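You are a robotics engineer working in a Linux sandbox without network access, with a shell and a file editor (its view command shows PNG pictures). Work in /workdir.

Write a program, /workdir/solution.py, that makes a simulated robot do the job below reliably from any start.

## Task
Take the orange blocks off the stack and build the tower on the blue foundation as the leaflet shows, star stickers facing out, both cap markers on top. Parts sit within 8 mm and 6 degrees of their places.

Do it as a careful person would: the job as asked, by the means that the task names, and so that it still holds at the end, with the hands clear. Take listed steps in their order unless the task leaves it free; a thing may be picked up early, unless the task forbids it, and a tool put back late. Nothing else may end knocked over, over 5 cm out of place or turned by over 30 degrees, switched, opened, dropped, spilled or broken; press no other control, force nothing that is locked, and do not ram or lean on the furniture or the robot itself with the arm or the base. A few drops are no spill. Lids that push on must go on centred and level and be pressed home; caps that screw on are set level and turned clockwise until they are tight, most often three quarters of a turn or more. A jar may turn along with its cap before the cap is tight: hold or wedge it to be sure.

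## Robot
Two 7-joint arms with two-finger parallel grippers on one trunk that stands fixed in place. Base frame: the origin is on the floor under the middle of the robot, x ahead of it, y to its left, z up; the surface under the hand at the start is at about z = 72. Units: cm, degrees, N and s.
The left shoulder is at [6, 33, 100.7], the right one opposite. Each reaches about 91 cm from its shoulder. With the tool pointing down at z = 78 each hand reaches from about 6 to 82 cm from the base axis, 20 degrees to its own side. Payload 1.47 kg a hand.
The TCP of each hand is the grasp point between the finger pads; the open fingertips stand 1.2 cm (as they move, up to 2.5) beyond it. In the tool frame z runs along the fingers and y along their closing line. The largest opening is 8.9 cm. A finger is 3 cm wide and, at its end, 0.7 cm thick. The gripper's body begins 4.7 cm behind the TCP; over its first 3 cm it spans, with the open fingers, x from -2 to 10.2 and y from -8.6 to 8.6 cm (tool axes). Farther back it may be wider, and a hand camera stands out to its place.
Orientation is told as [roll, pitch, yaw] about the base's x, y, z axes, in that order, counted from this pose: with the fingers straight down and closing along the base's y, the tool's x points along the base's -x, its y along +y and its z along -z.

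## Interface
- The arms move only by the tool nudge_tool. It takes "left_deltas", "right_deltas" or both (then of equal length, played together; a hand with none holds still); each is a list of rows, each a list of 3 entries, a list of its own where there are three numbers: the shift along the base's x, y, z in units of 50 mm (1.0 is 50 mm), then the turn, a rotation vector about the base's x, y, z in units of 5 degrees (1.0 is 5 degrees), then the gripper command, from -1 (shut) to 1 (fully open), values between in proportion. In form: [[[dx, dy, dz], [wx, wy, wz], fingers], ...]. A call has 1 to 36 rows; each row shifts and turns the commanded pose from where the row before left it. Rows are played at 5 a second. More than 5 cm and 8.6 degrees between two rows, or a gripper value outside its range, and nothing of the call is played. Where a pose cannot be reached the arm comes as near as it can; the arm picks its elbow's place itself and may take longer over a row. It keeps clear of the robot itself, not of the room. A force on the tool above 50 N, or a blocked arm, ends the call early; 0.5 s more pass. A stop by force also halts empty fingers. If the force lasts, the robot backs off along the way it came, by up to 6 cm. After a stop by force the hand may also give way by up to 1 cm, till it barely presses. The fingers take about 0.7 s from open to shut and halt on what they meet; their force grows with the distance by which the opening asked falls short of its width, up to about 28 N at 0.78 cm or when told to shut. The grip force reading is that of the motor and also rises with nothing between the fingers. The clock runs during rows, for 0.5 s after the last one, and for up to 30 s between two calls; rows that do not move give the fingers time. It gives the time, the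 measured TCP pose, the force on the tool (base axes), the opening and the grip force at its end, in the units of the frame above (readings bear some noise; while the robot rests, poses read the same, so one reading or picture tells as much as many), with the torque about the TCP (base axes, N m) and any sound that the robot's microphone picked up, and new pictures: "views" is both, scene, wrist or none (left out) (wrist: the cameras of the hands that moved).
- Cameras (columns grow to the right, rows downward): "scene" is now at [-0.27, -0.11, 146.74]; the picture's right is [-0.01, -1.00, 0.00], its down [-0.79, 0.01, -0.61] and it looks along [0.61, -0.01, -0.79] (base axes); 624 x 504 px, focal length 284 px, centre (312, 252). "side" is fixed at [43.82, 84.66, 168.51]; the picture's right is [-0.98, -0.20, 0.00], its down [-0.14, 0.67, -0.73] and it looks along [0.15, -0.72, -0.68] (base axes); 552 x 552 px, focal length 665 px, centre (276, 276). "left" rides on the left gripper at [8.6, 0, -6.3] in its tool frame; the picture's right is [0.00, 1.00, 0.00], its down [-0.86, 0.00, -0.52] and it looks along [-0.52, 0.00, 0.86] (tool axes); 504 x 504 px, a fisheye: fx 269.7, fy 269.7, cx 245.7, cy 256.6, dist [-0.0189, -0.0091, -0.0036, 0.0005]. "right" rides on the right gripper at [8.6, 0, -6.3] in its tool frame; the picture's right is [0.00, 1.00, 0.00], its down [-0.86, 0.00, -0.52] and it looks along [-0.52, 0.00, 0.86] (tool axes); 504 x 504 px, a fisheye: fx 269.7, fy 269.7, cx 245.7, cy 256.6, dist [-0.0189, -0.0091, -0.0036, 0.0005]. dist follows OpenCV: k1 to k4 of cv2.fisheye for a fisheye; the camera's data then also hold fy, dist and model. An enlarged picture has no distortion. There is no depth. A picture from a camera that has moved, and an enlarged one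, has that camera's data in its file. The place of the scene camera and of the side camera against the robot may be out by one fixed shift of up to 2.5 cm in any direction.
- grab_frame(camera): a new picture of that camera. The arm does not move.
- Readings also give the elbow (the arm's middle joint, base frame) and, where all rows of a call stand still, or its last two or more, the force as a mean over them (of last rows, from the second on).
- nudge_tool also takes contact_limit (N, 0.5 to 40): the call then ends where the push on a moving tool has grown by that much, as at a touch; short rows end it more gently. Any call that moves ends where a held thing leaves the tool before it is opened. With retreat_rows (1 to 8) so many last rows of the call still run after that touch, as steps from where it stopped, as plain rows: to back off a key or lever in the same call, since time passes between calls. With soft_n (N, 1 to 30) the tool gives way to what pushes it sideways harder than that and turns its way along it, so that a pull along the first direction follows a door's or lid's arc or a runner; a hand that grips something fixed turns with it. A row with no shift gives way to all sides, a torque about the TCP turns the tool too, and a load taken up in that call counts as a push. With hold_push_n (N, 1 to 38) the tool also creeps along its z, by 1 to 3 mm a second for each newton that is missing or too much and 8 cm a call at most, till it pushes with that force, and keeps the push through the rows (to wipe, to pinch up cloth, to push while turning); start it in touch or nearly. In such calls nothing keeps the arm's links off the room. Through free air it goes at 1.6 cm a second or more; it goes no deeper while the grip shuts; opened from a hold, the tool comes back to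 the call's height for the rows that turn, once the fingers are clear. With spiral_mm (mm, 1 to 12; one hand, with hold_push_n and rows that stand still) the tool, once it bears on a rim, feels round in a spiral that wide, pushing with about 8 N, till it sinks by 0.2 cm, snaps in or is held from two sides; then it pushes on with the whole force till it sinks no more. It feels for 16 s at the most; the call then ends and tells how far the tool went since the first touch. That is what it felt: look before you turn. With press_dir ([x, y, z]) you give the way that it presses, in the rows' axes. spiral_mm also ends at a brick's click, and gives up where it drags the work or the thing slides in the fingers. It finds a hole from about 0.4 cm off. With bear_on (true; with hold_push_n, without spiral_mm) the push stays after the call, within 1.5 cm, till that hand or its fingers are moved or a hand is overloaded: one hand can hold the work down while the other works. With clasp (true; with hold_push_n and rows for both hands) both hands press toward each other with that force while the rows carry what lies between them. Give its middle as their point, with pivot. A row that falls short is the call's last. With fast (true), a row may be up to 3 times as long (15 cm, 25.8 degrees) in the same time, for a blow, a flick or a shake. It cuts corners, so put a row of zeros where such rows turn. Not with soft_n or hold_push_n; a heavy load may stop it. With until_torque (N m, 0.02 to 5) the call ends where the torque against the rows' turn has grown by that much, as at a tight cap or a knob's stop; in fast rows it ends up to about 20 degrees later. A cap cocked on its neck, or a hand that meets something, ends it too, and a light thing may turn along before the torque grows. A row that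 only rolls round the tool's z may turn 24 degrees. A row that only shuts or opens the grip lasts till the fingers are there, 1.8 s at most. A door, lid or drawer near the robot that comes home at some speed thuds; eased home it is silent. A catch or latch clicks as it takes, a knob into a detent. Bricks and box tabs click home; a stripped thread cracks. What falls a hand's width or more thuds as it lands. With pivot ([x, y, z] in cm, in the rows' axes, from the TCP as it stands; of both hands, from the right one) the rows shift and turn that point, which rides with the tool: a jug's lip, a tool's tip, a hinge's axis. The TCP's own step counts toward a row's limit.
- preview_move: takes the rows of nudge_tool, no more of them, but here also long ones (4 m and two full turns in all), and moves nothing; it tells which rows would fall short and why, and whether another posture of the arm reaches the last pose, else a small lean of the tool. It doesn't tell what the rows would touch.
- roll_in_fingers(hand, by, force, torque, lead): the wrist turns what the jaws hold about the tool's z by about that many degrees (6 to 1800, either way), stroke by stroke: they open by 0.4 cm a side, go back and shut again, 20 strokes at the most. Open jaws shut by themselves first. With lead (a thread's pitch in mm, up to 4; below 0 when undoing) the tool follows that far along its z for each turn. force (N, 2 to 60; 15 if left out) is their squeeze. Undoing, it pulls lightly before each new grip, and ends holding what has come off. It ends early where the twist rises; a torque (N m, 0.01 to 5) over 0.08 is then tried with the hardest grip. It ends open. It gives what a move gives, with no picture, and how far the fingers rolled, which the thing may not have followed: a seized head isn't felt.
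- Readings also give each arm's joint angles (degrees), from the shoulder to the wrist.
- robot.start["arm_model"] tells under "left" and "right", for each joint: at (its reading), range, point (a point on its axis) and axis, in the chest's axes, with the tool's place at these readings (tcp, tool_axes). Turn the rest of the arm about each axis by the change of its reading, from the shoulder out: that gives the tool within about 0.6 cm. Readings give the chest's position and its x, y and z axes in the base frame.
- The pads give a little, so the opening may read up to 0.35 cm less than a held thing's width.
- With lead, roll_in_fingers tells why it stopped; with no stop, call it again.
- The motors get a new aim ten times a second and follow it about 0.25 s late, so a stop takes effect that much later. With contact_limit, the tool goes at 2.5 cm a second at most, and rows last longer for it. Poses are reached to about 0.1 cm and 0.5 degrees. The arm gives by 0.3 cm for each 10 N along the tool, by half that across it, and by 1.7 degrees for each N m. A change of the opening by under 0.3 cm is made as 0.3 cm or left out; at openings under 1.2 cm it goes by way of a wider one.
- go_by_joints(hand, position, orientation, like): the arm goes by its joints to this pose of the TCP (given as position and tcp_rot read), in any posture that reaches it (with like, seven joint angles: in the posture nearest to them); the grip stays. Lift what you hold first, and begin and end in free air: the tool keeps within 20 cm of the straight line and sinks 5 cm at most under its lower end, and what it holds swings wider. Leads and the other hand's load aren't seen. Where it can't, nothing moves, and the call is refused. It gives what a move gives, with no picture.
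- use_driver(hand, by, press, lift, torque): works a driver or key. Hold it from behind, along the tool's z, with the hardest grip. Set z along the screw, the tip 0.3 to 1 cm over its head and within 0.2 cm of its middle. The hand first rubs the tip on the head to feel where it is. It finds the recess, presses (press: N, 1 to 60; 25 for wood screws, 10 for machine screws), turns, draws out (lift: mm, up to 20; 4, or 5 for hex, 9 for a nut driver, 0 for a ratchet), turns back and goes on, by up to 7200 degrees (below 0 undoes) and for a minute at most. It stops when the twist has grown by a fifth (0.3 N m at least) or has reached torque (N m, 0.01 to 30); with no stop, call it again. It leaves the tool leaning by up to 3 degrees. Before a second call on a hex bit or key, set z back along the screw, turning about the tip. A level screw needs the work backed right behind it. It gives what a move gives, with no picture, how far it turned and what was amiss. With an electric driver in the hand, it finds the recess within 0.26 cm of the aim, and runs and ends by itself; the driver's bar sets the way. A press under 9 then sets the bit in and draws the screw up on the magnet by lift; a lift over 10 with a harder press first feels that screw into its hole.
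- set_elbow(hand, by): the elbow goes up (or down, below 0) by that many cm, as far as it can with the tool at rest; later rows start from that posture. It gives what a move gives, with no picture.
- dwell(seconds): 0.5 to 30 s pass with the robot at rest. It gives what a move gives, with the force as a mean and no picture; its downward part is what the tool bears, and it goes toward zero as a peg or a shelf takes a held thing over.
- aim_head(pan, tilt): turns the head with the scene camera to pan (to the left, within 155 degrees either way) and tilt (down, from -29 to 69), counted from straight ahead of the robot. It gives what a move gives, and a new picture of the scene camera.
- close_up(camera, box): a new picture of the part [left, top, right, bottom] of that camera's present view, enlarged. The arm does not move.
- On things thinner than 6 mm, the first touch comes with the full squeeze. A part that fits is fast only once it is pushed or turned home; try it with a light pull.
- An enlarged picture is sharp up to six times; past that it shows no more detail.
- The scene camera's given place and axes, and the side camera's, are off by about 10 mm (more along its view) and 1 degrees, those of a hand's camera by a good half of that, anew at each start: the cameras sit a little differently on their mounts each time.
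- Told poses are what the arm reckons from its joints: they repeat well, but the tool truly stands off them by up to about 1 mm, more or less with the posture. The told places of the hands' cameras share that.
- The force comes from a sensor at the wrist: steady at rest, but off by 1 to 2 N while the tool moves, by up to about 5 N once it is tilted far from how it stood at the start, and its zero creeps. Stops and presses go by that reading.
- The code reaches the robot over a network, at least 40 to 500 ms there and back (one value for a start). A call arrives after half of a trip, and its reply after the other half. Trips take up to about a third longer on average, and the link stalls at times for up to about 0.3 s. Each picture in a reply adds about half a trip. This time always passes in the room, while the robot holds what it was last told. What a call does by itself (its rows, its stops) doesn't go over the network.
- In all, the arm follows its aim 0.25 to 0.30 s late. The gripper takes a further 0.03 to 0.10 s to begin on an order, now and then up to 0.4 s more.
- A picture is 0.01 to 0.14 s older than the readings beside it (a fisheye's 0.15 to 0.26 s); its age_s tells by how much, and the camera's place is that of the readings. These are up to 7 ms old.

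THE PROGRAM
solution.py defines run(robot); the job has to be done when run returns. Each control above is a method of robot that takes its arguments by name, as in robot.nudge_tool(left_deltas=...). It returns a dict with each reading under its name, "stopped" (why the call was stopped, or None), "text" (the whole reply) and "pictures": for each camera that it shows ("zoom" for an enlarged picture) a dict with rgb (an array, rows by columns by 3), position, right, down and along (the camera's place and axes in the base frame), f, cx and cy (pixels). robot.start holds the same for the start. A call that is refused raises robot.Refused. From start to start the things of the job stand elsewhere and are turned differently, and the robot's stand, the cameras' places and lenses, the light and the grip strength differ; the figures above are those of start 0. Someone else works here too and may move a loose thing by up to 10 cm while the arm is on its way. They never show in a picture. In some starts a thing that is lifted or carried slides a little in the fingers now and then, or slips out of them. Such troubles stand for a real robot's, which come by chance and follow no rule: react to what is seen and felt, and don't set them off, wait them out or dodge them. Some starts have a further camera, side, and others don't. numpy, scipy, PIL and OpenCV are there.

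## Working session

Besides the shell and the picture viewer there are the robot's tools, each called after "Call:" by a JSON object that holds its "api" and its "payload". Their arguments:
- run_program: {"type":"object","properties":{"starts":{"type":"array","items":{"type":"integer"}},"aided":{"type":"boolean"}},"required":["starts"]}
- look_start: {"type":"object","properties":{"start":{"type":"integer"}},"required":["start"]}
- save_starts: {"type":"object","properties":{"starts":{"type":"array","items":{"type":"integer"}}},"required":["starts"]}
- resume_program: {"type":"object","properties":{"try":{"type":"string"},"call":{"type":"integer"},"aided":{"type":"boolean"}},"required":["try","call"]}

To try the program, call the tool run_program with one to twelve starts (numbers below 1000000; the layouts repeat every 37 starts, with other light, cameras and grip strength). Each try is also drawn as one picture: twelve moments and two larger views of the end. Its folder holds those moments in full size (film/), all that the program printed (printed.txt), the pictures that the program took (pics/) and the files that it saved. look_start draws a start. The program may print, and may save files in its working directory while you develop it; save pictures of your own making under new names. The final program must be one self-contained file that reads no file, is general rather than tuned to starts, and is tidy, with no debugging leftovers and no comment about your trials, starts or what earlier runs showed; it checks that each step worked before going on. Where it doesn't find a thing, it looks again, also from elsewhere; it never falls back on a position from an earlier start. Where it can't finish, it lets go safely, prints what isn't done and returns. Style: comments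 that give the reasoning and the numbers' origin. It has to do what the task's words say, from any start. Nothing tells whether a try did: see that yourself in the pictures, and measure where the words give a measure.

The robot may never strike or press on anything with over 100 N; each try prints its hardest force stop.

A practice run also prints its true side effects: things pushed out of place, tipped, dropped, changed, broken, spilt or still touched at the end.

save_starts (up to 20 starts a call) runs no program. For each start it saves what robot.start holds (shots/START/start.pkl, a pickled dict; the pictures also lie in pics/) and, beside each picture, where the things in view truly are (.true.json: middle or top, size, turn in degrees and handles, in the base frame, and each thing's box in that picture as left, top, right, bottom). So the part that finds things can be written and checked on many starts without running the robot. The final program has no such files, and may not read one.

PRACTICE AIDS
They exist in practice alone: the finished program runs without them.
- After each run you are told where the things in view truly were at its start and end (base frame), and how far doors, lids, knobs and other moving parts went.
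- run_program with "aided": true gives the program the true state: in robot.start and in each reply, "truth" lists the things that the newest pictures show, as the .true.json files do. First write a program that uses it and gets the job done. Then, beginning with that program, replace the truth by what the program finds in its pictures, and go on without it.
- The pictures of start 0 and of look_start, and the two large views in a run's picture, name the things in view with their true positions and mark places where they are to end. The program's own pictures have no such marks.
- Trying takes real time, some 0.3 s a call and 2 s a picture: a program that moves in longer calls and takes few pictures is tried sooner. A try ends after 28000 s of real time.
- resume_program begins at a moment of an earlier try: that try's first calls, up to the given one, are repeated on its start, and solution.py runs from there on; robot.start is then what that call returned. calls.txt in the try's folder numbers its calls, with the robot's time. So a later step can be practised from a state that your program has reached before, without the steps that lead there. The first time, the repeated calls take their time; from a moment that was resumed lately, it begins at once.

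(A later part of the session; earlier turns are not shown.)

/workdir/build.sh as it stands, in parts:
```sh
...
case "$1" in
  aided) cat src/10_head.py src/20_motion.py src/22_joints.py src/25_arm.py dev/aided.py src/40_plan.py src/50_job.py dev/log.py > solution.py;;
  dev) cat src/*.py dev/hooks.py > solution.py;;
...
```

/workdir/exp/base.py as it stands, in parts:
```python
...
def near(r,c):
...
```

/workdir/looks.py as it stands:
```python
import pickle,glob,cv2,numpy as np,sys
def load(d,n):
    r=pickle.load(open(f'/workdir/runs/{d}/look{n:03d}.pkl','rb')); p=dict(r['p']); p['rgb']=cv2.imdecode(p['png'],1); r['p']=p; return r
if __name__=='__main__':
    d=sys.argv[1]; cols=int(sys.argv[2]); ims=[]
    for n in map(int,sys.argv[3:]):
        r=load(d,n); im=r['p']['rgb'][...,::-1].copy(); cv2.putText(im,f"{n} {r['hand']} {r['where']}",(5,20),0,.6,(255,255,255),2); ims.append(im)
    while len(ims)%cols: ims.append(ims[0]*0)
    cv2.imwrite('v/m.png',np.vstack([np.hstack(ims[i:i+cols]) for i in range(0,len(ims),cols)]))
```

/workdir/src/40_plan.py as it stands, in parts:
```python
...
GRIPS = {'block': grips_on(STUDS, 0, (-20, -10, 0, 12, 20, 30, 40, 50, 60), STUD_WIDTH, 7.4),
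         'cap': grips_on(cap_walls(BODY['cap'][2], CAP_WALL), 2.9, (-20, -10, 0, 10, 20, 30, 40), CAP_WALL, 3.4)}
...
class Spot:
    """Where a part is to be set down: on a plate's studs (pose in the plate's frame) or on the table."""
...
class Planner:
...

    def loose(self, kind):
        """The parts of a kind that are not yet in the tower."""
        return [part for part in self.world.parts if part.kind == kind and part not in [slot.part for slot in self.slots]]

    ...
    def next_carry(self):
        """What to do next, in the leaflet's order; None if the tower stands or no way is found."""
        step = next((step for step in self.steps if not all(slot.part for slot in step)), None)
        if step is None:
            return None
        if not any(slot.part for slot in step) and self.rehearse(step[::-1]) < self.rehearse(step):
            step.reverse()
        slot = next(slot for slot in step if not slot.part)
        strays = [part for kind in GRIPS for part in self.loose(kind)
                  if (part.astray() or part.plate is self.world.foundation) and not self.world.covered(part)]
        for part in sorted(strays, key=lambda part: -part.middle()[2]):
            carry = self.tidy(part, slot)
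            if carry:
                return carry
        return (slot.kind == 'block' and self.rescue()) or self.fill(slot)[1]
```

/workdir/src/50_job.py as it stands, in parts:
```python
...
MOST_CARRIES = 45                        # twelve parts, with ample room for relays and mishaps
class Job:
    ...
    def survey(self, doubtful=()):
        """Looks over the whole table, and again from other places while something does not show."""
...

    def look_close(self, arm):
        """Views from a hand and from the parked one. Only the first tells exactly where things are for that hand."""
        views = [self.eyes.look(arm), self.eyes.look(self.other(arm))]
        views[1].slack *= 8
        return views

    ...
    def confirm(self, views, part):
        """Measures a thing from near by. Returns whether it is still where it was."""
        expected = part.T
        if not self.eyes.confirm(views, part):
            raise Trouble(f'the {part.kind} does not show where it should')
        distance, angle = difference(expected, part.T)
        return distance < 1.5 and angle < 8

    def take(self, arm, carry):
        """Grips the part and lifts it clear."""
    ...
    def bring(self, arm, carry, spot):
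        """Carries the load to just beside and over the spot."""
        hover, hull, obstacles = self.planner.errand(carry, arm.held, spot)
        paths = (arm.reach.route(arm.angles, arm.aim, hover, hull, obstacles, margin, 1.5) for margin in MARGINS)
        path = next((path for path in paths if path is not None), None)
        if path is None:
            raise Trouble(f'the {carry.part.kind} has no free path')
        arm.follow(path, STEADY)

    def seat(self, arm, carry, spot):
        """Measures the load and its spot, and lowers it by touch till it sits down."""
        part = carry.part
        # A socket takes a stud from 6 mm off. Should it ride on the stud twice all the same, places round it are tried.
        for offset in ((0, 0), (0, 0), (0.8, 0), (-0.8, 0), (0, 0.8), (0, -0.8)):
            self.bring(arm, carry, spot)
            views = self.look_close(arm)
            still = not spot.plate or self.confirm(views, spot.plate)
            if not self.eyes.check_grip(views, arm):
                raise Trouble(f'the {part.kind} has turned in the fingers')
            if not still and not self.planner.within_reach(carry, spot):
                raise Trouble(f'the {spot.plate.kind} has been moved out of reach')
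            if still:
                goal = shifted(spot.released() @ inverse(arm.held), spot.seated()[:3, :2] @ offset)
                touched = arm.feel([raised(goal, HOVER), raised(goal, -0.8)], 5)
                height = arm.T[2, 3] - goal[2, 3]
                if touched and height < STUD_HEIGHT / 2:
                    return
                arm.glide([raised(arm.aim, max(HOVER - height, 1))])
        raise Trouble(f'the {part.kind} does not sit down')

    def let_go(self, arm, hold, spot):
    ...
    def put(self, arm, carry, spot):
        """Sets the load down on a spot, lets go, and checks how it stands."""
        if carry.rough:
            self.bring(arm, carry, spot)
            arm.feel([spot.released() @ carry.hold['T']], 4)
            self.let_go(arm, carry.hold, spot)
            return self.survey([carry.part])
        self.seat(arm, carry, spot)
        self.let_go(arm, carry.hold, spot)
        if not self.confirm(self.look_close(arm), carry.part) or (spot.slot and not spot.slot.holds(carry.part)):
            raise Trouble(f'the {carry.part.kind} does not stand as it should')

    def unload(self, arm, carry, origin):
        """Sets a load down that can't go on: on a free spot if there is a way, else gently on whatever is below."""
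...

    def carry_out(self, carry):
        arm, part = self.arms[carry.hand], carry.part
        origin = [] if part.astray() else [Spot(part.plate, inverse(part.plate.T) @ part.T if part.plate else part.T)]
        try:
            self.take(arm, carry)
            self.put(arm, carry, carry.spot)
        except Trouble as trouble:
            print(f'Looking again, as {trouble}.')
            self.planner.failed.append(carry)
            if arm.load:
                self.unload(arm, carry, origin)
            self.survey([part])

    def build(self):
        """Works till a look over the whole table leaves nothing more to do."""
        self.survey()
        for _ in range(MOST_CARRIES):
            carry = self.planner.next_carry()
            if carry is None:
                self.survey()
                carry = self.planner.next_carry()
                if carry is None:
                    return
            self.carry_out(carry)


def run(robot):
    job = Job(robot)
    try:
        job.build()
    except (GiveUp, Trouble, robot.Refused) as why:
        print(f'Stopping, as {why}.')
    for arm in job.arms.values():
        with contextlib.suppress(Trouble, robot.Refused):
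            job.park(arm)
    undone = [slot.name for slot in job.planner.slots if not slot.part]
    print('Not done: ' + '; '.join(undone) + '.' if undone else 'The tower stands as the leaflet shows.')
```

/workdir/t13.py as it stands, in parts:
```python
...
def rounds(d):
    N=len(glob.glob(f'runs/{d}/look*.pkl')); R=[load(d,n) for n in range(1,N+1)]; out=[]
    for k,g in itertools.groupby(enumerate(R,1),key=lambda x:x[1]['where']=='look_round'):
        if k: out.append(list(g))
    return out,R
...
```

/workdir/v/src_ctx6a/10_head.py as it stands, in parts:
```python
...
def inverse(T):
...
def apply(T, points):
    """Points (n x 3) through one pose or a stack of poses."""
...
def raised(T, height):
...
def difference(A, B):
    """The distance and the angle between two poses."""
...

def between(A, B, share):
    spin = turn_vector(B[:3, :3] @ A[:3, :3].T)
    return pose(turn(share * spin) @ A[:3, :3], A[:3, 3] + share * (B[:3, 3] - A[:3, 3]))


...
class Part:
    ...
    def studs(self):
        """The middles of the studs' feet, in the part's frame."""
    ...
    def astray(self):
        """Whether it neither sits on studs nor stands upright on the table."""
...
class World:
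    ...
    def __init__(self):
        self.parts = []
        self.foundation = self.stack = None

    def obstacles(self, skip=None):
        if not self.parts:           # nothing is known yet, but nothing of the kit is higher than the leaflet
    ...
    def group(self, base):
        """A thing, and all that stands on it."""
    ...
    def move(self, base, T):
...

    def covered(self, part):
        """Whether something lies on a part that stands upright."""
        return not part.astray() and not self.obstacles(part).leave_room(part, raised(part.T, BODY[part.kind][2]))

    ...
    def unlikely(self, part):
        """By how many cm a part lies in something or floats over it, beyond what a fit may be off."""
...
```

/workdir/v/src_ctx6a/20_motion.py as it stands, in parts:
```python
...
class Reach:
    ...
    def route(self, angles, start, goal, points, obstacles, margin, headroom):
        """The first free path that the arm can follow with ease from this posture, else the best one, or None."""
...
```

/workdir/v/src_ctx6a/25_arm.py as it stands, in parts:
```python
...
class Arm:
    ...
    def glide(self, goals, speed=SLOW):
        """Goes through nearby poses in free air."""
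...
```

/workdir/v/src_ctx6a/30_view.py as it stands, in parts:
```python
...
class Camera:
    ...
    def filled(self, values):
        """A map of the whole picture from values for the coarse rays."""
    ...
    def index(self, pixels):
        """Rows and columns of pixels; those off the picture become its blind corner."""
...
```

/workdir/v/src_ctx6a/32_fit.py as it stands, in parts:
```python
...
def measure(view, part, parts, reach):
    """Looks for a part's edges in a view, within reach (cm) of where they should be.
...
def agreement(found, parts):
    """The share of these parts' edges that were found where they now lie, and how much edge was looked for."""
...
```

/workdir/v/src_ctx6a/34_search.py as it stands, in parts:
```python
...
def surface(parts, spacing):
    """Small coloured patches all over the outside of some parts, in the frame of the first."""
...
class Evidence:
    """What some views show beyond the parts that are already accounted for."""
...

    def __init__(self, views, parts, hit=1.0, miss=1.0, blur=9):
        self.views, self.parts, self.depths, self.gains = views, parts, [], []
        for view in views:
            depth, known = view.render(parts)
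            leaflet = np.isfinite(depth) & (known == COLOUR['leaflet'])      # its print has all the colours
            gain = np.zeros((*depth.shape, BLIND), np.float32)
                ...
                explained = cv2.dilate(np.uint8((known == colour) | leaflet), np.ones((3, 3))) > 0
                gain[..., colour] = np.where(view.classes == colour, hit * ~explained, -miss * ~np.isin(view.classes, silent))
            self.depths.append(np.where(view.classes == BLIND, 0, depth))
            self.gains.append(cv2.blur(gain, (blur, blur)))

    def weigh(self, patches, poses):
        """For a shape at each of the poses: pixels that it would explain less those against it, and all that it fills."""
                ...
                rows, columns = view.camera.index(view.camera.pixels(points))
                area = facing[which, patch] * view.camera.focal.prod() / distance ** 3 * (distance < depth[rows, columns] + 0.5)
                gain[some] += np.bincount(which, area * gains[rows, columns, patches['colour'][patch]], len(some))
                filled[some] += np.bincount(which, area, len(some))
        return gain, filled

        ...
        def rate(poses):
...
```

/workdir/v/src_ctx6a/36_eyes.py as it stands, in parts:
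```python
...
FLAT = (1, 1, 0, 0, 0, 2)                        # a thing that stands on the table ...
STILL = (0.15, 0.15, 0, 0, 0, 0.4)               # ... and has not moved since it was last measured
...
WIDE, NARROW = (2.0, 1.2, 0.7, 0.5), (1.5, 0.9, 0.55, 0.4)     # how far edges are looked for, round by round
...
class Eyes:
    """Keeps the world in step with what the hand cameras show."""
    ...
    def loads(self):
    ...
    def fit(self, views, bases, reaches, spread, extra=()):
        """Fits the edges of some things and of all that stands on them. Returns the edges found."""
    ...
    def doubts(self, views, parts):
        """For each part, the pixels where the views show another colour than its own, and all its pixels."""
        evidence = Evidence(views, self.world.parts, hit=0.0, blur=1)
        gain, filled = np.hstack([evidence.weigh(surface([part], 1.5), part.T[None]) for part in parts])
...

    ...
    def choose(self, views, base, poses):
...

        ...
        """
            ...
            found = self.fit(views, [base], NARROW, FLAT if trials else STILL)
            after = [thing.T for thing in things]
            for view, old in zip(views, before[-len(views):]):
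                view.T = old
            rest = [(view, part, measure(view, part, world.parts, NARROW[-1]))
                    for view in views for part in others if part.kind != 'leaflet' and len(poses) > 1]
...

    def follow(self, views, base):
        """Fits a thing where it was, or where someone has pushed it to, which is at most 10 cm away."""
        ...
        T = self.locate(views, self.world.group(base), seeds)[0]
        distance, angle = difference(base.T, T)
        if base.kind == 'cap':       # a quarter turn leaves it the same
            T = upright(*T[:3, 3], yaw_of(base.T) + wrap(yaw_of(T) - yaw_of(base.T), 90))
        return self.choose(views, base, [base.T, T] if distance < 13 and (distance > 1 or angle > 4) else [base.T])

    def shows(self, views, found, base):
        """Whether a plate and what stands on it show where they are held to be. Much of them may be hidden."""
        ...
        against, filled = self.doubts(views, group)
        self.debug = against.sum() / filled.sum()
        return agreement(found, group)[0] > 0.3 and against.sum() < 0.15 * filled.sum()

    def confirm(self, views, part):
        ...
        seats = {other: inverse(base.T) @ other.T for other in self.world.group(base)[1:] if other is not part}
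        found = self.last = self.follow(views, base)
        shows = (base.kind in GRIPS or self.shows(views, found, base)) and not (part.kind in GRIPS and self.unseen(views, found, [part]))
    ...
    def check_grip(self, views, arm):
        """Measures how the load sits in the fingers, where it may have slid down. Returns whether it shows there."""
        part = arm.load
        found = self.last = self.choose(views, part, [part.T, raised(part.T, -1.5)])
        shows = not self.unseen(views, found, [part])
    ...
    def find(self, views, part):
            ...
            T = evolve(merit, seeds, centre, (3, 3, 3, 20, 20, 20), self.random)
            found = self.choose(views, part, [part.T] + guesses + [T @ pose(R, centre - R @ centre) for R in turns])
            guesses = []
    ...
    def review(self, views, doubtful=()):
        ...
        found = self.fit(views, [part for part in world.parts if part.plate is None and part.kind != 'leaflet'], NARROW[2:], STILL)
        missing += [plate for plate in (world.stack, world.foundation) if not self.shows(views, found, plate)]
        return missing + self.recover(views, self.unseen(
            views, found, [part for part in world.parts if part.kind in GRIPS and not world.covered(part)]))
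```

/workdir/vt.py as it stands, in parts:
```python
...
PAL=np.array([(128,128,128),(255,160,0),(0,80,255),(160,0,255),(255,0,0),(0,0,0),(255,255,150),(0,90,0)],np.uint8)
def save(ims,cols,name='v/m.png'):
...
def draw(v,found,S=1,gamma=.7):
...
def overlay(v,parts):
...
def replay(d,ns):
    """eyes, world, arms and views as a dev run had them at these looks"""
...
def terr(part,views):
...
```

View /workdir/v/m.png

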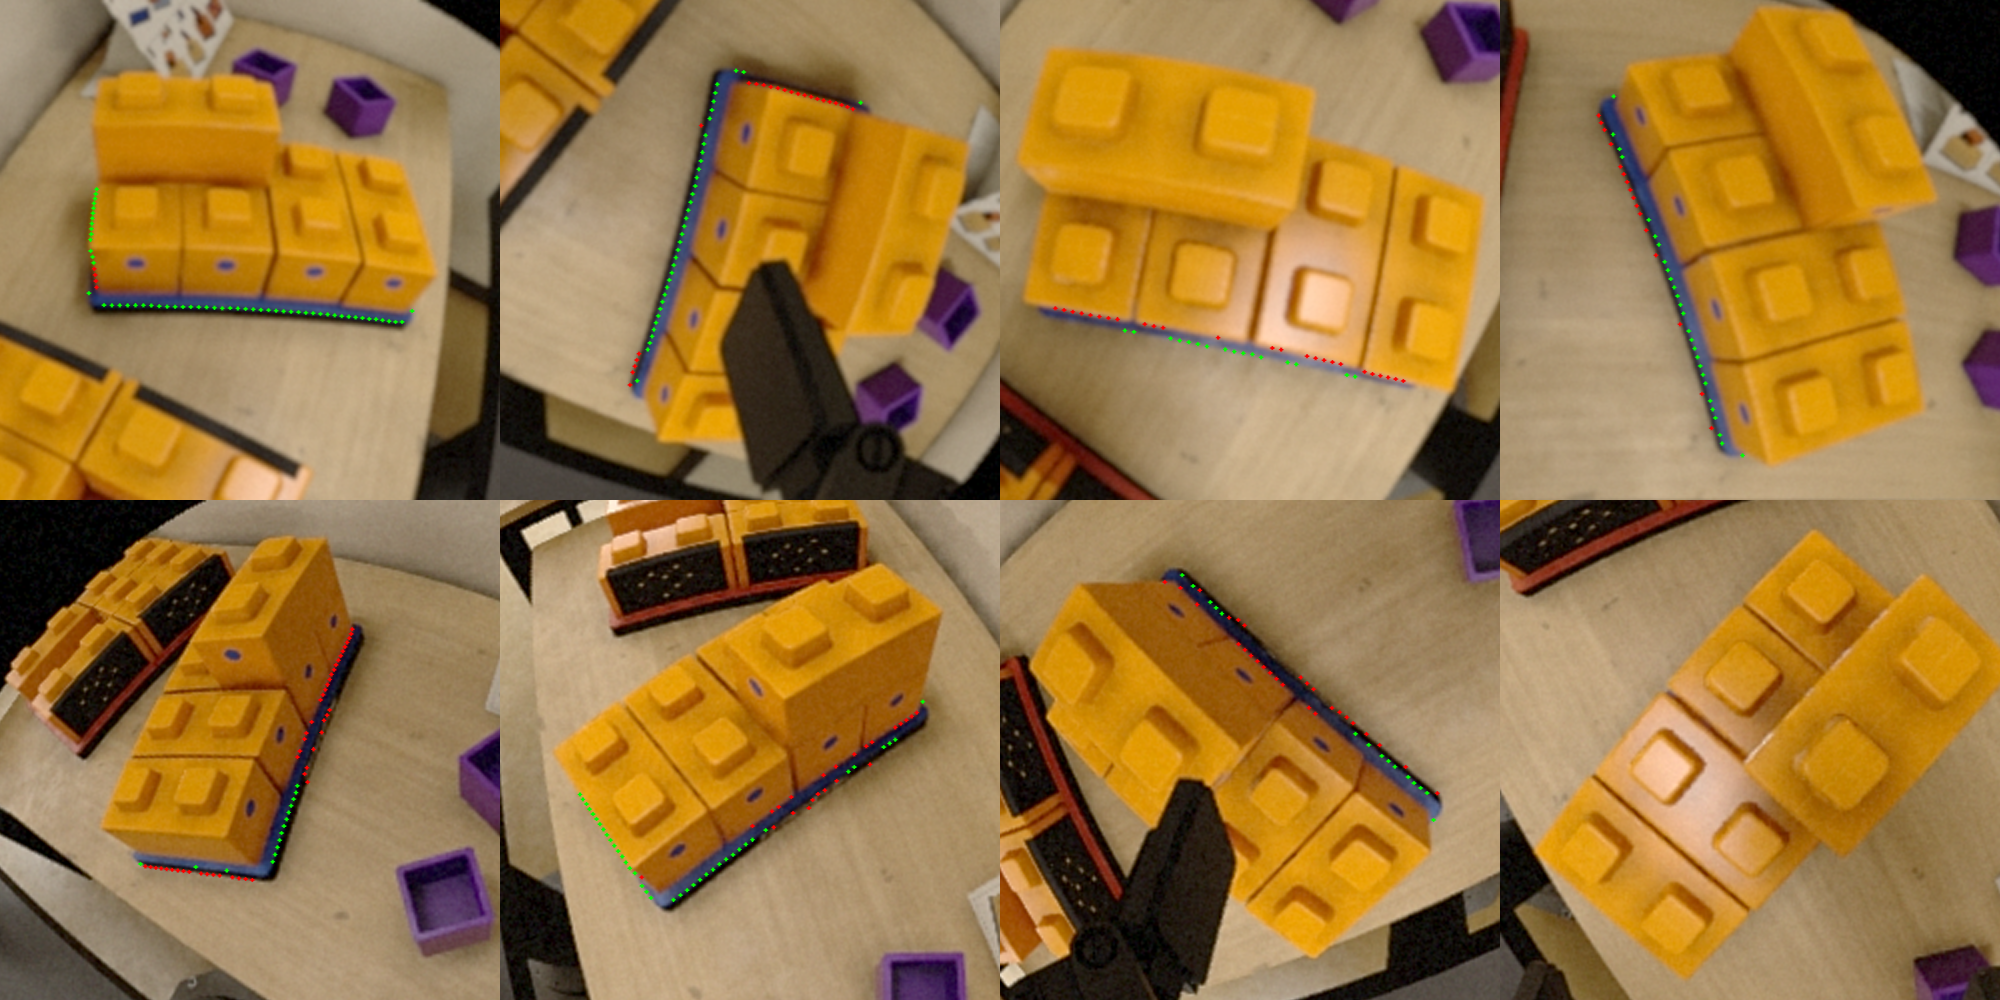

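```bash
cd /workdir && grep -n -B3 -A3 "FAILED\|grip on a\|no free path" runs/017_start{93,96,87,94,97,90}/out.txt | cut -c10-170
```

```text
start93/out.txt-2-       foundation [ 50.4 -22.6  72. ] err -0.09 0.08 -0.05 yaw 0.3 tilt 0/0 on None 
start93/out.txt-3-t=37 call 22 next: right block [47.3 18.4 85.2] lean 0 w 5.3 tip 0 -> step 2, block 1 2.9s
start93/out.txt-4-   [12] confirm block ok err 0.10 0.06 0.05 yaw 0.3 tilt 0/0 0.90/48 grp 0.84 1.7s
start93/out.txt:5:   [14] confirm foundation FAILED err 0.02 0.07 -0.05 yaw 0.4 tilt 0/0 0.91/147 grp 0.91 1.2s
start93/out.txt-6-Looking again, as the foundation does not show where it should.
start93/out.txt-7-   [16] confirm stack ok err -0.08 -0.08 -0.05 yaw 0.1 tilt 0/0 0.73/60 grp 0.83 1.5s
start93/out.txt-8-   [16] grip ok err 0.14 -0.04 0.07 yaw 0.0 tilt 0/0 0.97/54 grp 0.97 gap 5.28 0.6s

start96/out.txt-2-       foundation [ 47.5 -12.6  72. ] err -0.13 0.04 -0.05 yaw 0.0 tilt 0/0 on None 
start96/out.txt-3-t=41 call 22 next: left block [62.7 32.4 85.2] lean 0 w 5.3 tip 0 -> step 2, block 1 2.8s
start96/out.txt-4-   [12] confirm block ok err 0.17 0.05 0.05 yaw -0.0 tilt 0/0 0.90/49 grp 0.80 1.6s
start96/out.txt:5:   [14] confirm foundation FAILED err -0.03 0.09 -0.05 yaw 0.2 tilt 0/0 0.89/145 grp 0.89 0.9s
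start96/out.txt-6-Looking again, as the foundation does not show where it should.
start96/out.txt-7-   [16] confirm stack ok err 0.00 -0.09 -0.05 yaw -0.2 tilt 0/0 0.83/53 grp 0.75 1.1s
start96/out.txt-8-   [16] grip ok err -0.06 0.05 0.09 yaw 0.1 tilt 0/0 0.92/55 grp 0.92 gap 5.24 0.5s

start87/out.txt-3-t=43 call 22 next: right cap [ 79.2 -28.2  72. ] lean 0 w 0.8 tip 0.0 -> ('rest', array([ 36.5, -66.8,  72. ]), 0) 10.4s
start87/out.txt-4-   [12] confirm cap ok err -0.00 0.01 0.00 yaw -0.8 tilt 0/0 0.88/107 grp 0.88 0.6s
start87/out.txt-5-      touch 2.01 above goal; stopped in row 18 (right hand): the force on the tool change
start87/out.txt:6:Looking again, as the grip on a cap failed.
start87/out.txt-7-   [22] review, missing [] 16.7s
start87/out.txt-8-       foundation [ 45.4 -31.8  72. ] err -0.08 0.07 -0.05 yaw -0.5 tilt 0/0 on None 
start87/out.txt-9-t=133 call 53 next: right cap [ 81.1 -33.1  72. ] lean 20 w 0.8 tip 0.0 -> ('rest', array([ 36.5, -66.9,  72. ]), 0) 10.3s

start87/out.txt-78-   [100] confirm block ok err -0.08 -0.04 0.05 yaw -0.4 tilt 0/0 0.74/59 grp 0.78 1.0s
start87/out.txt-79-t=727 call 281 next: right cap [ 49.1 -65.9  72. ] lean 0 w 0.8 tip 0 -> step 6, back cap 0.8s
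start87/out.txt-80-   [102] confirm cap ok err -0.01 0.07 0.00 yaw -0.3 tilt 0/0 0.71/54 grp 0.71 1.1s
start87/out.txt:81:Looking again, as the cap has no free path.
start87/out.txt-82-   [104] grip ok err -0.02 0.06 0.12 yaw -0.3 tilt 0/0 0.85/36 grp 0.85 gap 0.82 0.5s
start87/out.txt-83-      touch 0.92 above goal; stopped in row 16 (right hand): the force on the tool change
start87/out.txt-84-   [106] confirm cap ok err -0.07 0.21 0.00 yaw -0.2 tilt 0/0 0.80/54 grp 0.80 0.9s

start94/out.txt-50-   [72] confirm block ok err 0.14 0.07 0.05 yaw 0.3 tilt 0/0 0.73/114 grp 0.75 1.0s
start94/out.txt-51-   [74] confirm foundation ok err -0.17 0.10 -0.05 yaw -0.2 tilt 0/0 0.86/62 grp 0.79 1.2s
start94/out.txt-52-   [74] grip ok err 0.13 -0.12 -1.33 yaw -0.3 tilt 0/0 BIG 0.64/46 grp 0.64 gap 5.24 0.6s
start94/out.txt:53:Looking again, as the block has no free path.
start94/out.txt-54-      touch 25.89 above goal; stopped in row 7 (left hand): the force on the tool changed 
start94/out.txt-55-   [84] review, missing [] 20.4s
start94/out.txt-56-       foundation [ 67.7 -14.9  72. ] err -0.17 0.16 -0.05 yaw -0.1 tilt 0/0 on None 

start94/out.txt-81-t=766 call 305 next: right cap [ 42.4 -45.5  72. ] lean 0 w 0.8 tip 0 -> step 6, front cap 0.1s
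start94/out.txt-82-   [110] confirm cap ok err -0.01 0.01 0.00 yaw -0.2 tilt 0/0 0.87/111 grp 0.87 0.7s
start94/out.txt-83-      touch 2.9 above goal; stopped in row 14 (right hand): the force on the tool change
start94/out.txt:84:Looking again, as the grip on a cap failed.
start94/out.txt-85-   [120] review, missing [] 15.7s
start94/out.txt-86-       foundation [ 67.7 -14.8  72. ] err -0.18 0.26 -0.05 yaw -0.2 tilt 0/0 on None 
start94/out.txt-87-t=831 call 338 next: right cap [ 39.8 -50.2  72. ] lean 0 w 0.8 tip 0 -> step 6, front cap 0.1s

start97/out.txt-66-t=503 call 200 next: right cap [ 68.1 -33.1  72. ] lean 30 w 0.8 tip 0 -> step 6, back cap 0.7s
start97/out.txt-67-   [74] confirm cap ok err -0.18 -0.06 0.00 yaw 0.3 tilt 0/0 0.92/34 grp 0.92 1.2s
start97/out.txt-68-      touch 2.79 above goal; stopped in row 16 (right hand): the force on the tool change
start97/out.txt:69:Looking again, as the grip on a cap failed.
start97/out.txt-70-   [84] review, missing [] 18.3s
start97/out.txt-71-       foundation [61.  -7.9 72. ] err -0.10 0.07 -0.05 yaw -0.1 tilt 0/0 on None 
start97/out.txt-72-t=573 call 234 next: right cap [ 67.7 -38.5  72. ] lean 30 w 0.8 tip 0 -> step 6, back cap 0.6s

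start90/out.txt-73-   [102] confirm block ok err 0.05 0.03 0.05 yaw -0.1 tilt 0/0 0.98/127 grp 0.95 1.1s
start90/out.txt-74-   [104] confirm foundation ok err -0.03 0.19 -0.05 yaw 0.2 tilt 0/0 0.65/62 grp 0.79 1.2s
start90/out.txt-75-   [104] grip ok err 0.04 0.01 -0.82 yaw -0.3 tilt 0/0 BIG 0.57/37 grp 0.57 gap 5.28 0.5s
start90/out.txt:76:Looking again, as the block has no free path.
start90/out.txt-77-   [106] confirm stack ok err 0.11 0.03 -0.05 yaw -0.0 tilt 0/0 0.90/167 grp 0.90 1.1s
start90/out.txt-78-   [106] grip ok err -0.17 0.11 -0.02 yaw -0.1 tilt 0/1 0.96/94 grp 0.96 gap 5.13 0.6s
start90/out.txt-79-      touch 0.79 above goal; stopped in row 13 (right hand): the force on the tool change
```

```bash
cd /workdir && cat > t32.py <<'E'
from vt import *
ims=[]
for a in sys.argv[1:]:
    d,n=a.split(':'); n=int(n)
    E,w,views=replay(d,(n,n+1)); p=w.foundation; views[1].slack=0.06*8
    print(a,E.confirm(views,w.foundation),terr(p,views),E.debug,[np.round(E.doubts([v],w.group(p)),0).sum(1) for v in views])
    ims+=[overlay(views[0],w.parts),PAL[views[0].classes]]
save(ims,4)
E
python3 t32.py 017_start93:13 017_start96:13 017_start91:49 017_start91:93
```

```text
017_start93:13 False [ 0.02  0.07 -0.05  0.37  0.    0.  ] 0.2048070434512561 [array([2616., 8472.]), array([ 107., 4923.])]
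017_start96:13 False [-0.03  0.09 -0.05  0.15  0.    0.  ] 0.18647640207802346 [array([3586., 9034.]), array([  232., 11542.])]
017_start91:49 False [-0.36 -0.26 -0.05 -0.18  0.    0.  ] 0.17267286957768882 [array([1997., 9381.]), array([ 769., 7100.])]
017_start91:93 False [-0.63 -0.01 -0.05  0.23  0.    0.  ] 0.179744229356859 [array([3130., 9294.]), array([ 1117., 13323.])]
```

View /workdir/v/m.png

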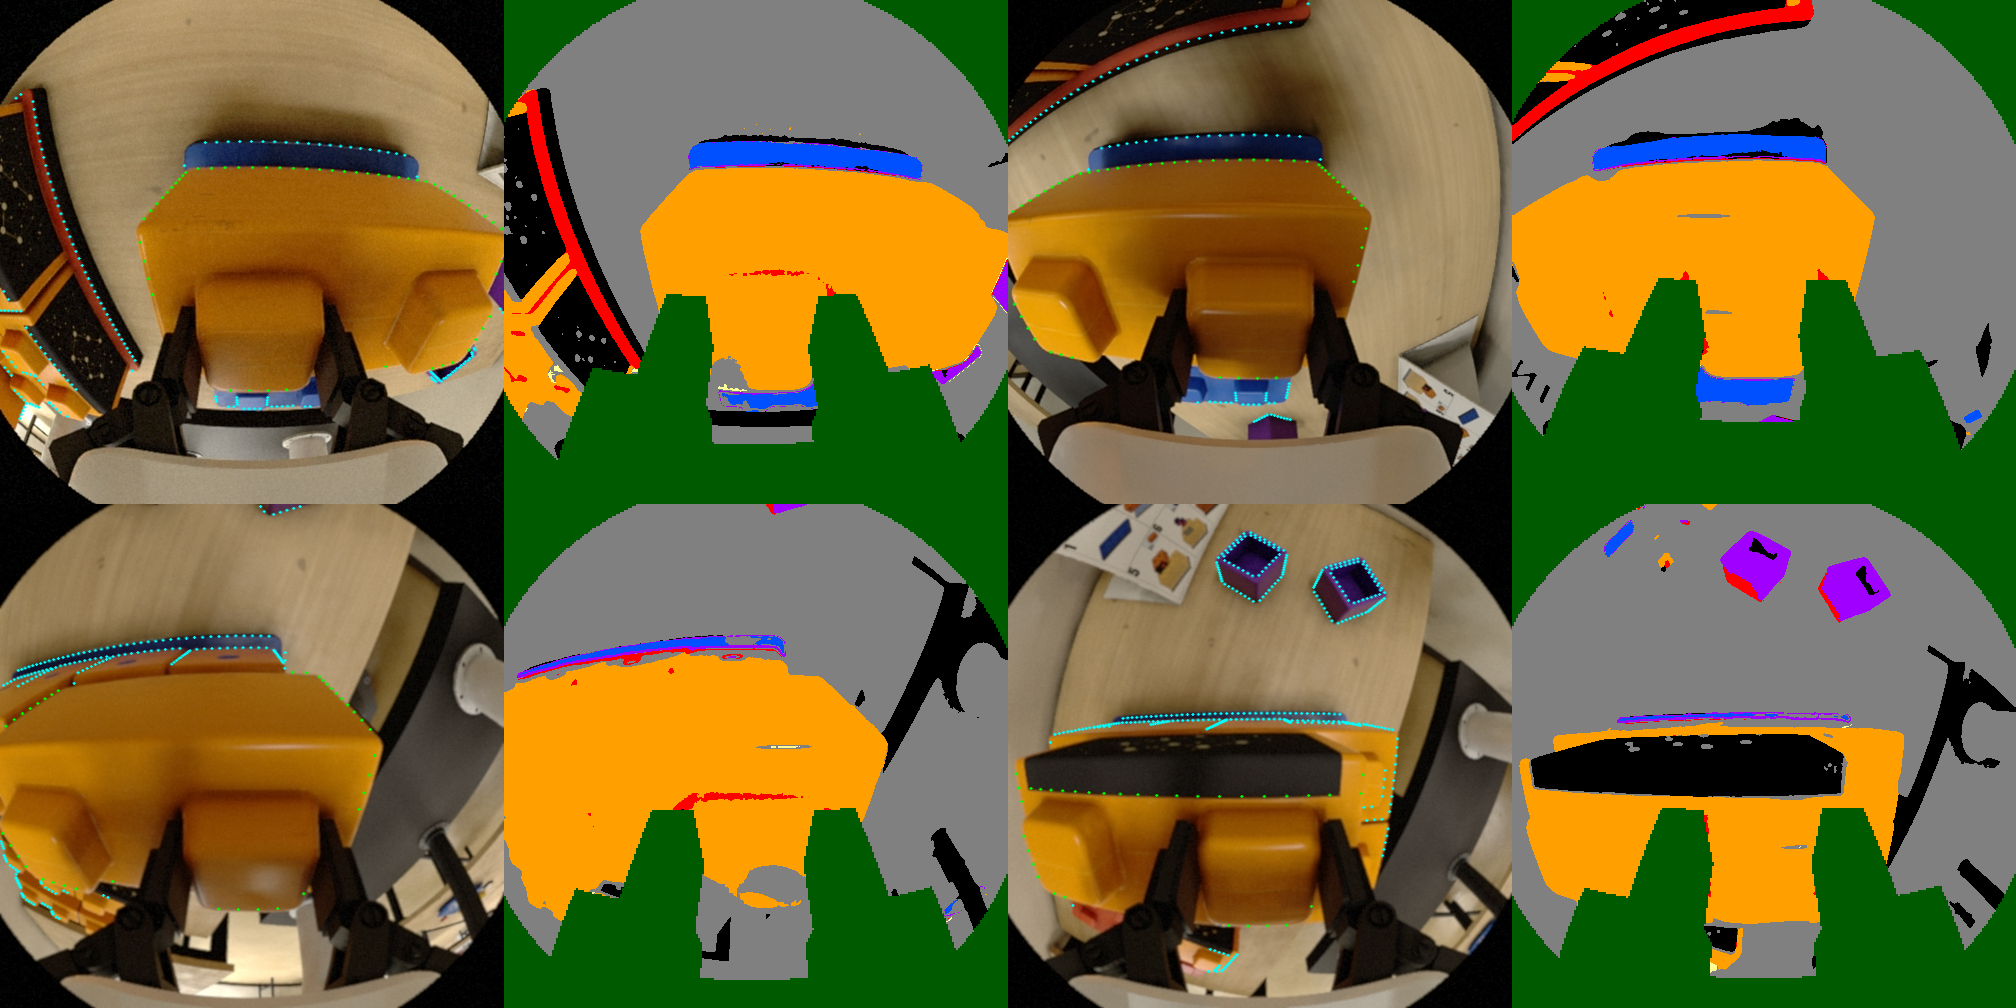

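```bash
cd /workdir && python3 - <<'E'
p='src/34_search.py'; s=open(p).read()
old=s[s.index("                gain[..., colour] = np.where("):s.index("            self.depths.append")]
new="""                wrong = cv2.erode(np.uint8(~np.isin(view.classes, (colour, *silent))), np.ones((rim, rim)))
                gain[..., colour] = hit * ((view.classes == colour) & ~explained) - miss * wrong
"""
s=s.replace(old,new).replace("hit=1.0, miss=1.0, blur=9):","hit=1.0, miss=1.0, blur=9, rim=1):")
open(p,'w').write(s)
p='src/36_eyes.py'; s=open(p).read()
s=s.replace("hit=0.0, blur=1)","hit=0.0, blur=1, rim=5)       # colours mix where they meet")
open(p,'w').write(s)
E
python3 t32.py 017_start93:13 017_start96:13 017_start91:49 017_start91:93
cat > t33.py <<'E'
from vt import *
ims=[]
for a in sys.argv[1:]:
    d,n=a.split(':'); n=int(n)
    E,w,views=replay(d,(n,n+1)); views[1].slack=0.06*8; arm=E.arms[views[0].hand]; p=arm.load
    E.confirm(views,w.foundation); print(a,'before',terr(p,views)); ims.append(overlay(views[0],[p]))
    print(E.check_grip(views,arm),terr(p,views),[np.round(m[:3],1).tolist()+[round(m[3][2,3],2)] for m in E.merits])
    ims.append(draw(views[0],E.last,1))
save(ims,4)
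E
python3 t33.py 017_start91:67 017_start94:73 017_start90:103
```

```text
017_start93:13 True [ 0.02  0.07 -0.05  0.37  0.    0.  ] 0.006076954659827332 [array([  81., 8472.]), array([   0., 4923.])]
017_start96:13 True [-0.03  0.09 -0.05  0.15  0.    0.  ] 0.036021056045461415 [array([ 699., 9034.]), array([   38., 11542.])]
017_start91:49 True [-0.36 -0.26 -0.05 -0.18  0.    0.  ] 0.039705046634881905 [array([ 561., 9381.]), array([  23., 7100.])]
017_start91:93 True [-0.63 -0.01 -0.05  0.23  0.    0.  ] 0.04554723795936355 [array([1071., 9294.]), array([   45., 13323.])]
017_start91:67 before [-0.12  0.11  0.03  0.05  0.28  0.  ]
True [-0.07 -0.05 -0.88  0.1   0.26  0.  ] [[173.8, 230.6, 1.2, np.float64(89.42)], [162.4, 274.1, 1.2, np.float64(88.47)]]
017_start94:73 before [ 0.19 -0.12 -0.01 -0.34  0.22  0.  ]
True [ 0.13 -0.12 -1.33 -0.34  0.19  0.  ] [[264.9, 379.1, 1.2, np.float64(89.53)], [241.4, 454.9, 1.2, np.float64(88.12)]]
017_start90:103 before [ 0.04 -0.05  0.01 -0.33  0.2   0.  ]
True [ 0.04  0.01 -0.82 -0.31  0.19  0.  ] [[244.3, 259.3, 1.2, np.float64(99.6)], [221.9, 329.8, 1.2, np.float64(98.73)]]
```

View /workdir/v/m.png

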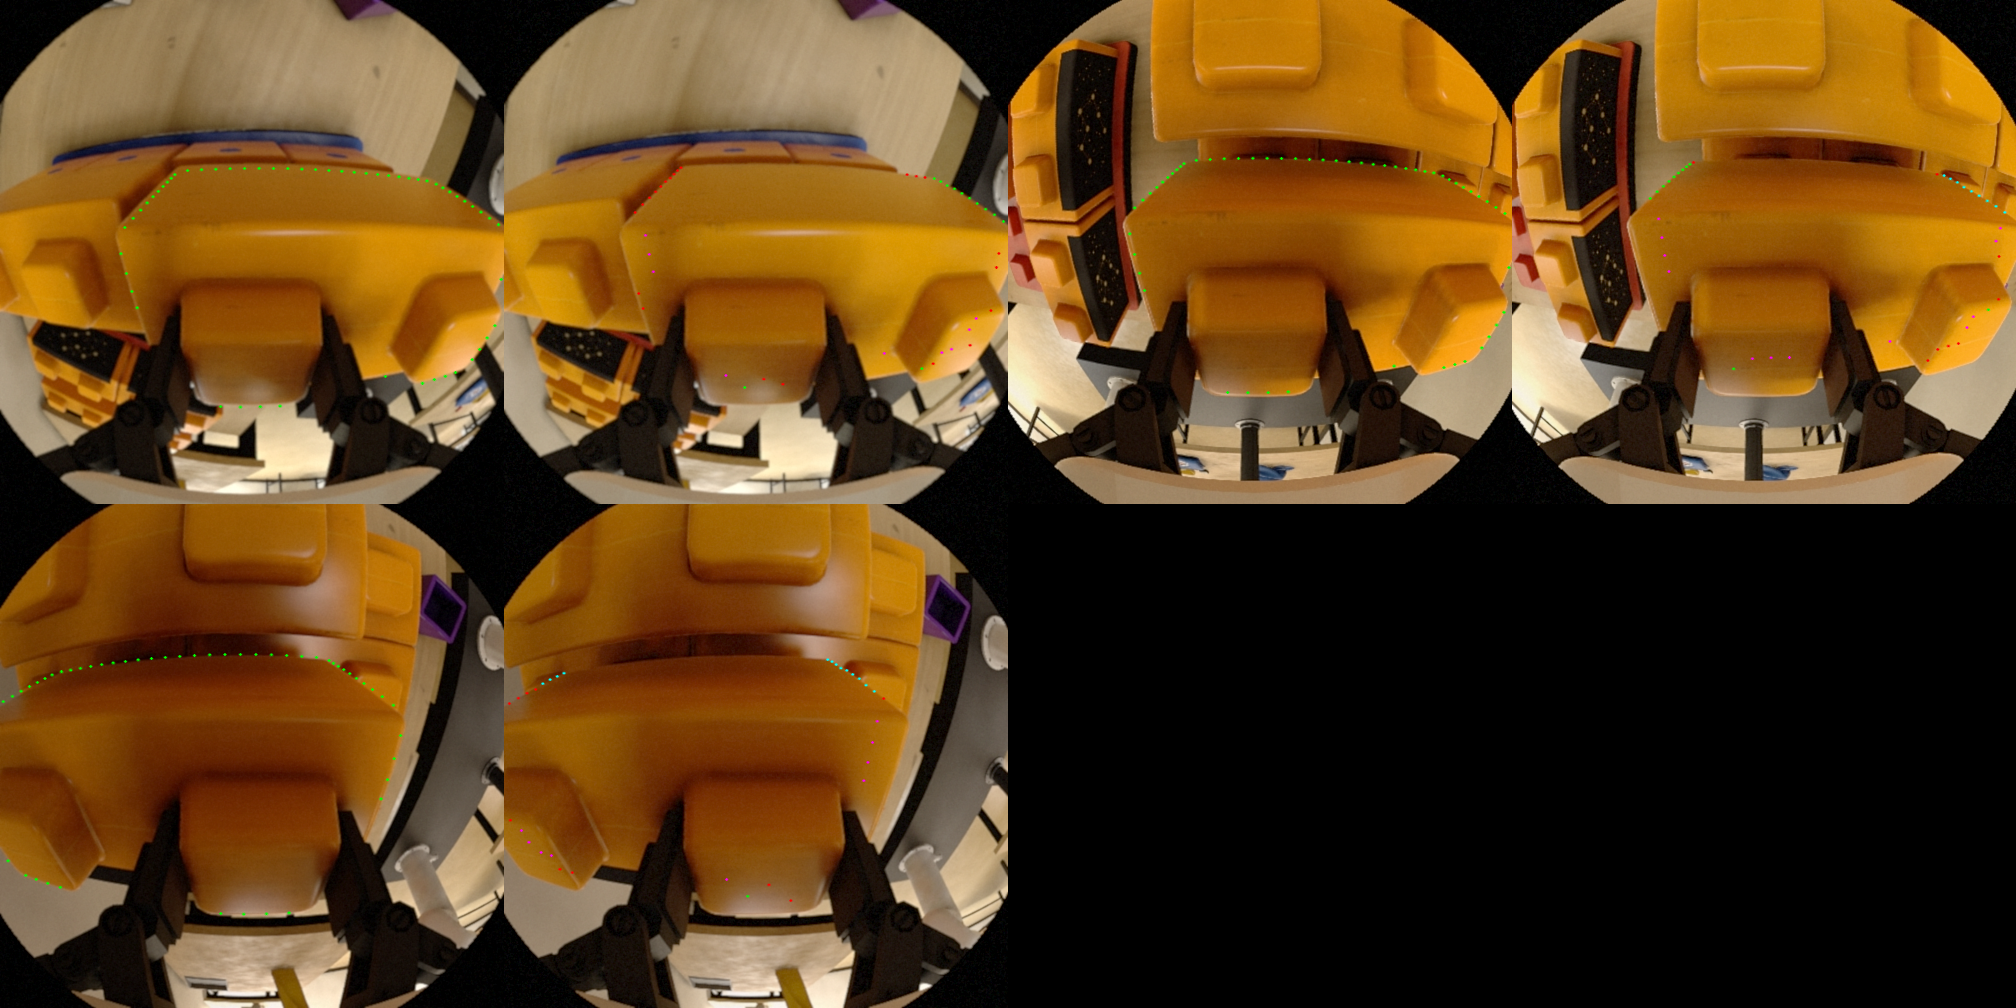

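```bash
cd /workdir && cp -r src v/src_ctx7a && python3 - <<'E'
def sub(p,*pairs):
    s=open(p).read()
    for a,b in pairs:
        assert s.count(a)==1,(p,a,s.count(a))
        s=s.replace(a,b)
    open(p,'w').write(s)
sub('src/10_head.py',
("""def between(A, B, share):""","""def near(A, B, distance, angle):
    return bool(np.all(np.less(difference(A, B), (distance, angle))))


def between(A, B, share):"""),
("""        self.foundation = self.stack = None
""","""        self.foundation = self.stack = None
        self.surveyed = {}           # each plate's pose, as first measured since it last moved
"""),
("""    def covered(self, part):""","""    def unmoved(self, plate):
        return plate in self.surveyed and near(plate.T, self.surveyed[plate], 0.9, 2.5)

    def covered(self, part):"""))
sub('src/34_search.py',
("""                area = facing[which, patch] * view.camera.focal.prod() / distance ** 3 * (distance < depth[rows, columns] + 0.5)
""","""                # A very near patch fills many pixels but is judged by one, so it counts as if it were 35 cm away.
                area = facing[which, patch] / distance * view.camera.focal.prod() / np.maximum(distance, 35) ** 2
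                area *= distance < depth[rows, columns] + 0.5
"""))
sub('src/36_eyes.py',
("""            after = [thing.T for thing in things]
""","""            after = [thing.T for thing in things]
            if trials and near(base.T, poses[0], 1.0, 3):
                after = before
"""),
)
E
grep -n "def choose" -A32 src/36_eyes.py | head -5
```

```text
82:    def choose(self, views, base, poses):
83-        """Fits a thing from each of these poses and keeps the fit that explains the views best.
84-
85-        An edge that is found counts for a fit and one that is missed against it, also on the other parts, which
86-        the thing may hide. A hundred pixels of colour weigh as much as 1 cm of edge. The first pose is favoured.
```

```bash
cd /workdir && cat > sub.py <<'E'
def sub(p,*pairs):
    s=open(p).read()
    for a,b in pairs:
        assert s.count(a)==1,(p,a,s.count(a))
        s=s.replace(a,b)
    open(p,'w').write(s)
def cut(p,a,b,new):
    s=open(p).read(); i=s.index(a); j=s.index(b,i) if b else len(s)
    open(p,'w').write(s[:i]+new+s[j:])
E
python3 - <<'E'
from sub import *
cut('src/36_eyes.py','    def choose(self','    def follow(self','''    def rate(self, views, found, base):
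        """How well a fit of a thing explains the views.

        An edge that is found counts for it and one that is missed against it, also on the other parts, which
        the thing may hide. A hundred pixels of colour weigh as much as 1 cm of edge.
        """
        world, group = self.world, self.world.group(base)
        others = [part for part in world.parts if part not in group]
        rest = [(view, part, measure(view, part, world.parts, NARROW[-1]))
                for view in views for part in others if part.kind != 'leaflet']
        share, hoped = agreement(found + rest, world.parts)
        colour = Evidence(views, others).weigh(surface(group, 1.5), base.T[None])[0][0]
        return (share - 0.4) * hoped + colour / 100 - (0 if base in self.loads() else 10 * len(views) * world.unlikely(base))

    def choose(self, views, base, poses):
        """Fits a thing from each of these poses and keeps the best fit. The first pose, where it was, is favoured."""
        things = self.world.parts + views
        before, trials = [thing.T for thing in things], []
        for T in poses:
            self.world.move(base, T)
            found = self.fit(views, [base], NARROW, FLAT if trials else STILL)
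            after = [thing.T for thing in things]
            for view, old in zip(views, before[-len(views):]):
                view.T = old
            if not trials or not near(base.T, poses[0], 1.0, 3):
                merit = self.rate(views, found, base) if len(poses) > 1 else 0
                trials.append((merit + 2 * len(views) * (not trials), found, after))
            for thing, old in zip(things, before):
                thing.T = old
        _, found, after = max(trials, key=lambda trial: trial[0])
        for thing, new in zip(things, after):
            thing.T = new
        return found

''')
sub('src/36_eyes.py',
("""        self.debug = against.sum() / filled.sum()
""",""),
("found = self.last = self.follow","found = self.follow"),
("found = self.last = self.choose","found = self.choose"),
("""        missing += [plate for plate in (world.stack, world.foundation) if not self.shows(views, found, plate)]
""","""        for plate in (world.stack, world.foundation):
            if not self.shows(views, found, plate):
                missing.append(plate)
            elif world.unmoved(plate):               # the blocks hide most of it, so it is measured no better now
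                plate.T = world.surveyed[plate]
            else:
                world.surveyed[plate] = plate.T
"""),
("""        distance, angle = difference(base.T, T)
        if base.kind""","""        if base.kind"""),
("[base.T, T] if distance < 13 and (distance > 1 or angle > 4) else [base.T])","[base.T, T] if near(base.T, T, 13, 360) and not near(base.T, T, 1, 4) else [base.T])"),
)
sub('src/50_job.py',
("""        distance, angle = difference(expected, part.T)
        return distance < 1.5 and angle < 8
""","""        return near(expected, part.T, 1.5, 8)
"""),
("""        paths = (arm.reach.route(""","""        if near(arm.aim, hover, 4, 8):
            return arm.glide([hover])
        paths = (arm.reach.route("""),
("raised(goal, -0.8)], 5)","raised(goal, -2)], 5)"),
("""            self.let_go(arm, carry.hold, spot)
            return self.survey([carry.part])
""","""            return self.let_go(arm, carry.hold, spot)
"""))
cut('src/50_job.py','    def carry_out(self','def run(robot)','''    def carry_out(self, carry):
        """Makes one carry, and then looks over the whole table if anything is in doubt or a step is finished."""
        arm, part, plates = self.arms[carry.hand], carry.part, (self.world.stack, self.world.foundation)
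        origin = [] if part.astray() else [Spot(part.plate, inverse(part.plate.T) @ part.T if part.plate else part.T)]
        step, doubtful = self.planner.open_step(), [part] if carry.rough else []
        try:
            self.take(arm, carry)
            self.put(arm, carry, carry.spot)
        except Trouble as trouble:
            print(f'Looking again, as {trouble}.')
            self.planner.failed.append(carry)
            doubtful = [part]
            if arm.load:
                self.unload(arm, carry, origin)
        # A close view suits the hand that took it, but its errors of a millimetre or two must not add up.
        for plate in filter(self.world.unmoved, plates):
            self.world.move(plate, self.world.surveyed[plate])
        if doubtful or step is not self.planner.open_step() or not all(map(self.world.unmoved, plates)):
            self.survey(doubtful)

    def build(self):
        """Works till a look over the whole table shows the finished tower, or leaves no way to go on."""
        self.survey()
        for _ in range(MOST_CARRIES):
            if self.planner.open_step() is None:
                return
            carry = self.planner.next_carry()
            if carry is None:
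                self.survey()
                carry = self.planner.next_carry()
            if carry is None:
                return
            self.carry_out(carry)


''')
sub('src/40_plan.py',
("""    def loose(self, kind):""","""    def open_step(self):
        return next((step for step in self.steps if not all(slot.part for slot in step)), None)

    def loose(self, kind):"""),
("""        step = next((step for step in self.steps if not all(slot.part for slot in step)), None)
        if step is None:""","""        step = self.open_step()
        if step is None:"""))
E
cat > t34.py <<'E'
"""replays all close confirms of dev runs: t34.py RUN..."""
from vt import *
last={}
_c=Eyes.choose
def ch(s,*a):
    last['f']=_c(s,*a); return last['f']
Eyes.choose=ch
for d in sys.argv[1:]:
    N=len(glob.glob(f'runs/{d}/look*.pkl')); n=1; out=[]; errs=[]
    while n<N:
        r=load(d,n)
        if not r['where'].startswith('look_close'): n+=1; continue
        E,w,views=replay(d,(n,n+1)); views[1].slack=.48; arm=E.arms[views[0].hand]; what=r['where'].split('/')[1]
        jobs=[]
        if what=='seat':
            base=min([w.stack,w.foundation],key=lambda p:np.linalg.norm(p.T[:2,3]-arm.load.T[:2,3]))
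            ok=E.confirm(views,base); jobs.append((base.kind,ok,base))
            ok=E.check_grip(views,arm); jobs.append(('held',ok,arm.load))
        else:
            p=min([p for p in w.parts if p.kind in GRIPS],key=lambda p:np.linalg.norm(apply(p.T,p.studs() if p.kind=='block' else [(0,0,9.4)])-(arm.T[:3,3]+8*arm.T[:3,2]),axis=1).min())
            ok=E.confirm(views,p); jobs.append((what,ok,p))
        for k,ok,p in jobs:
            try: e=terr(p,views)
            except ValueError: continue
            big=np.linalg.norm(e[:3]); errs.append(big)
            if not ok or big>.55: out.append(f'{n}:{k}:{p.kind}:{"ok" if ok else "FAIL"}:{big:.1f}')
        n+=2
    print(d,len(errs),'rms %.2f'%np.sqrt(np.mean(np.square(errs))),' '.join(out),flush=True)
E
export OMP_NUM_THREADS=1; (timeout 570 python3 t34.py 017_start{91,94,90,93,96,87} 016_start{77,78} > v/f1.txt 2>&1 &  timeout 570 python3 t34.py 016_start{84,79,74,75,76} 017_start{97,86,88} > v/f2.txt 2>&1; wait); cat v/f1.txt v/f2.txt
```

```text
017_start91 72 rms 0.32 15:foundation:foundation:ok:0.7 17:foundation:foundation:ok:0.7 19:foundation:foundation:ok:0.7 25:foundation:foundation:ok:0.7 93:foundation:foundation:ok:0.6 111:foundation:foundation:ok:0.6 141:foundation:foundation:ok:0.6 147:foundation:foundation:ok:0.7 153:foundation:foundation:ok:0.6 159:foundation:foundation:ok:0.6
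017_start94 50 rms 0.21 
017_start90 57 rms 0.16 
017_start93 55 rms 0.15 
017_start96 54 rms 0.16 
017_start87 58 rms 0.18 
016_start77 40 rms 0.35 104:hover:cap:ok:1.5 106:put:cap:ok:0.9
016_start78 40 rms 0.18 
016_start84 63 rms 0.35 13:hover:block:ok:1.7 301:take:block:ok:1.7
016_start79 34 rms 1.77 73:take:block:FAIL:10.3
016_start74 37 rms 0.26 
016_start75 36 rms 0.20 
016_start76 36 rms 0.15 
017_start97 51 rms 0.18 
017_start86 54 rms 0.27 81:held:cap:ok:0.6
017_start88 48 rms 0.20 
```

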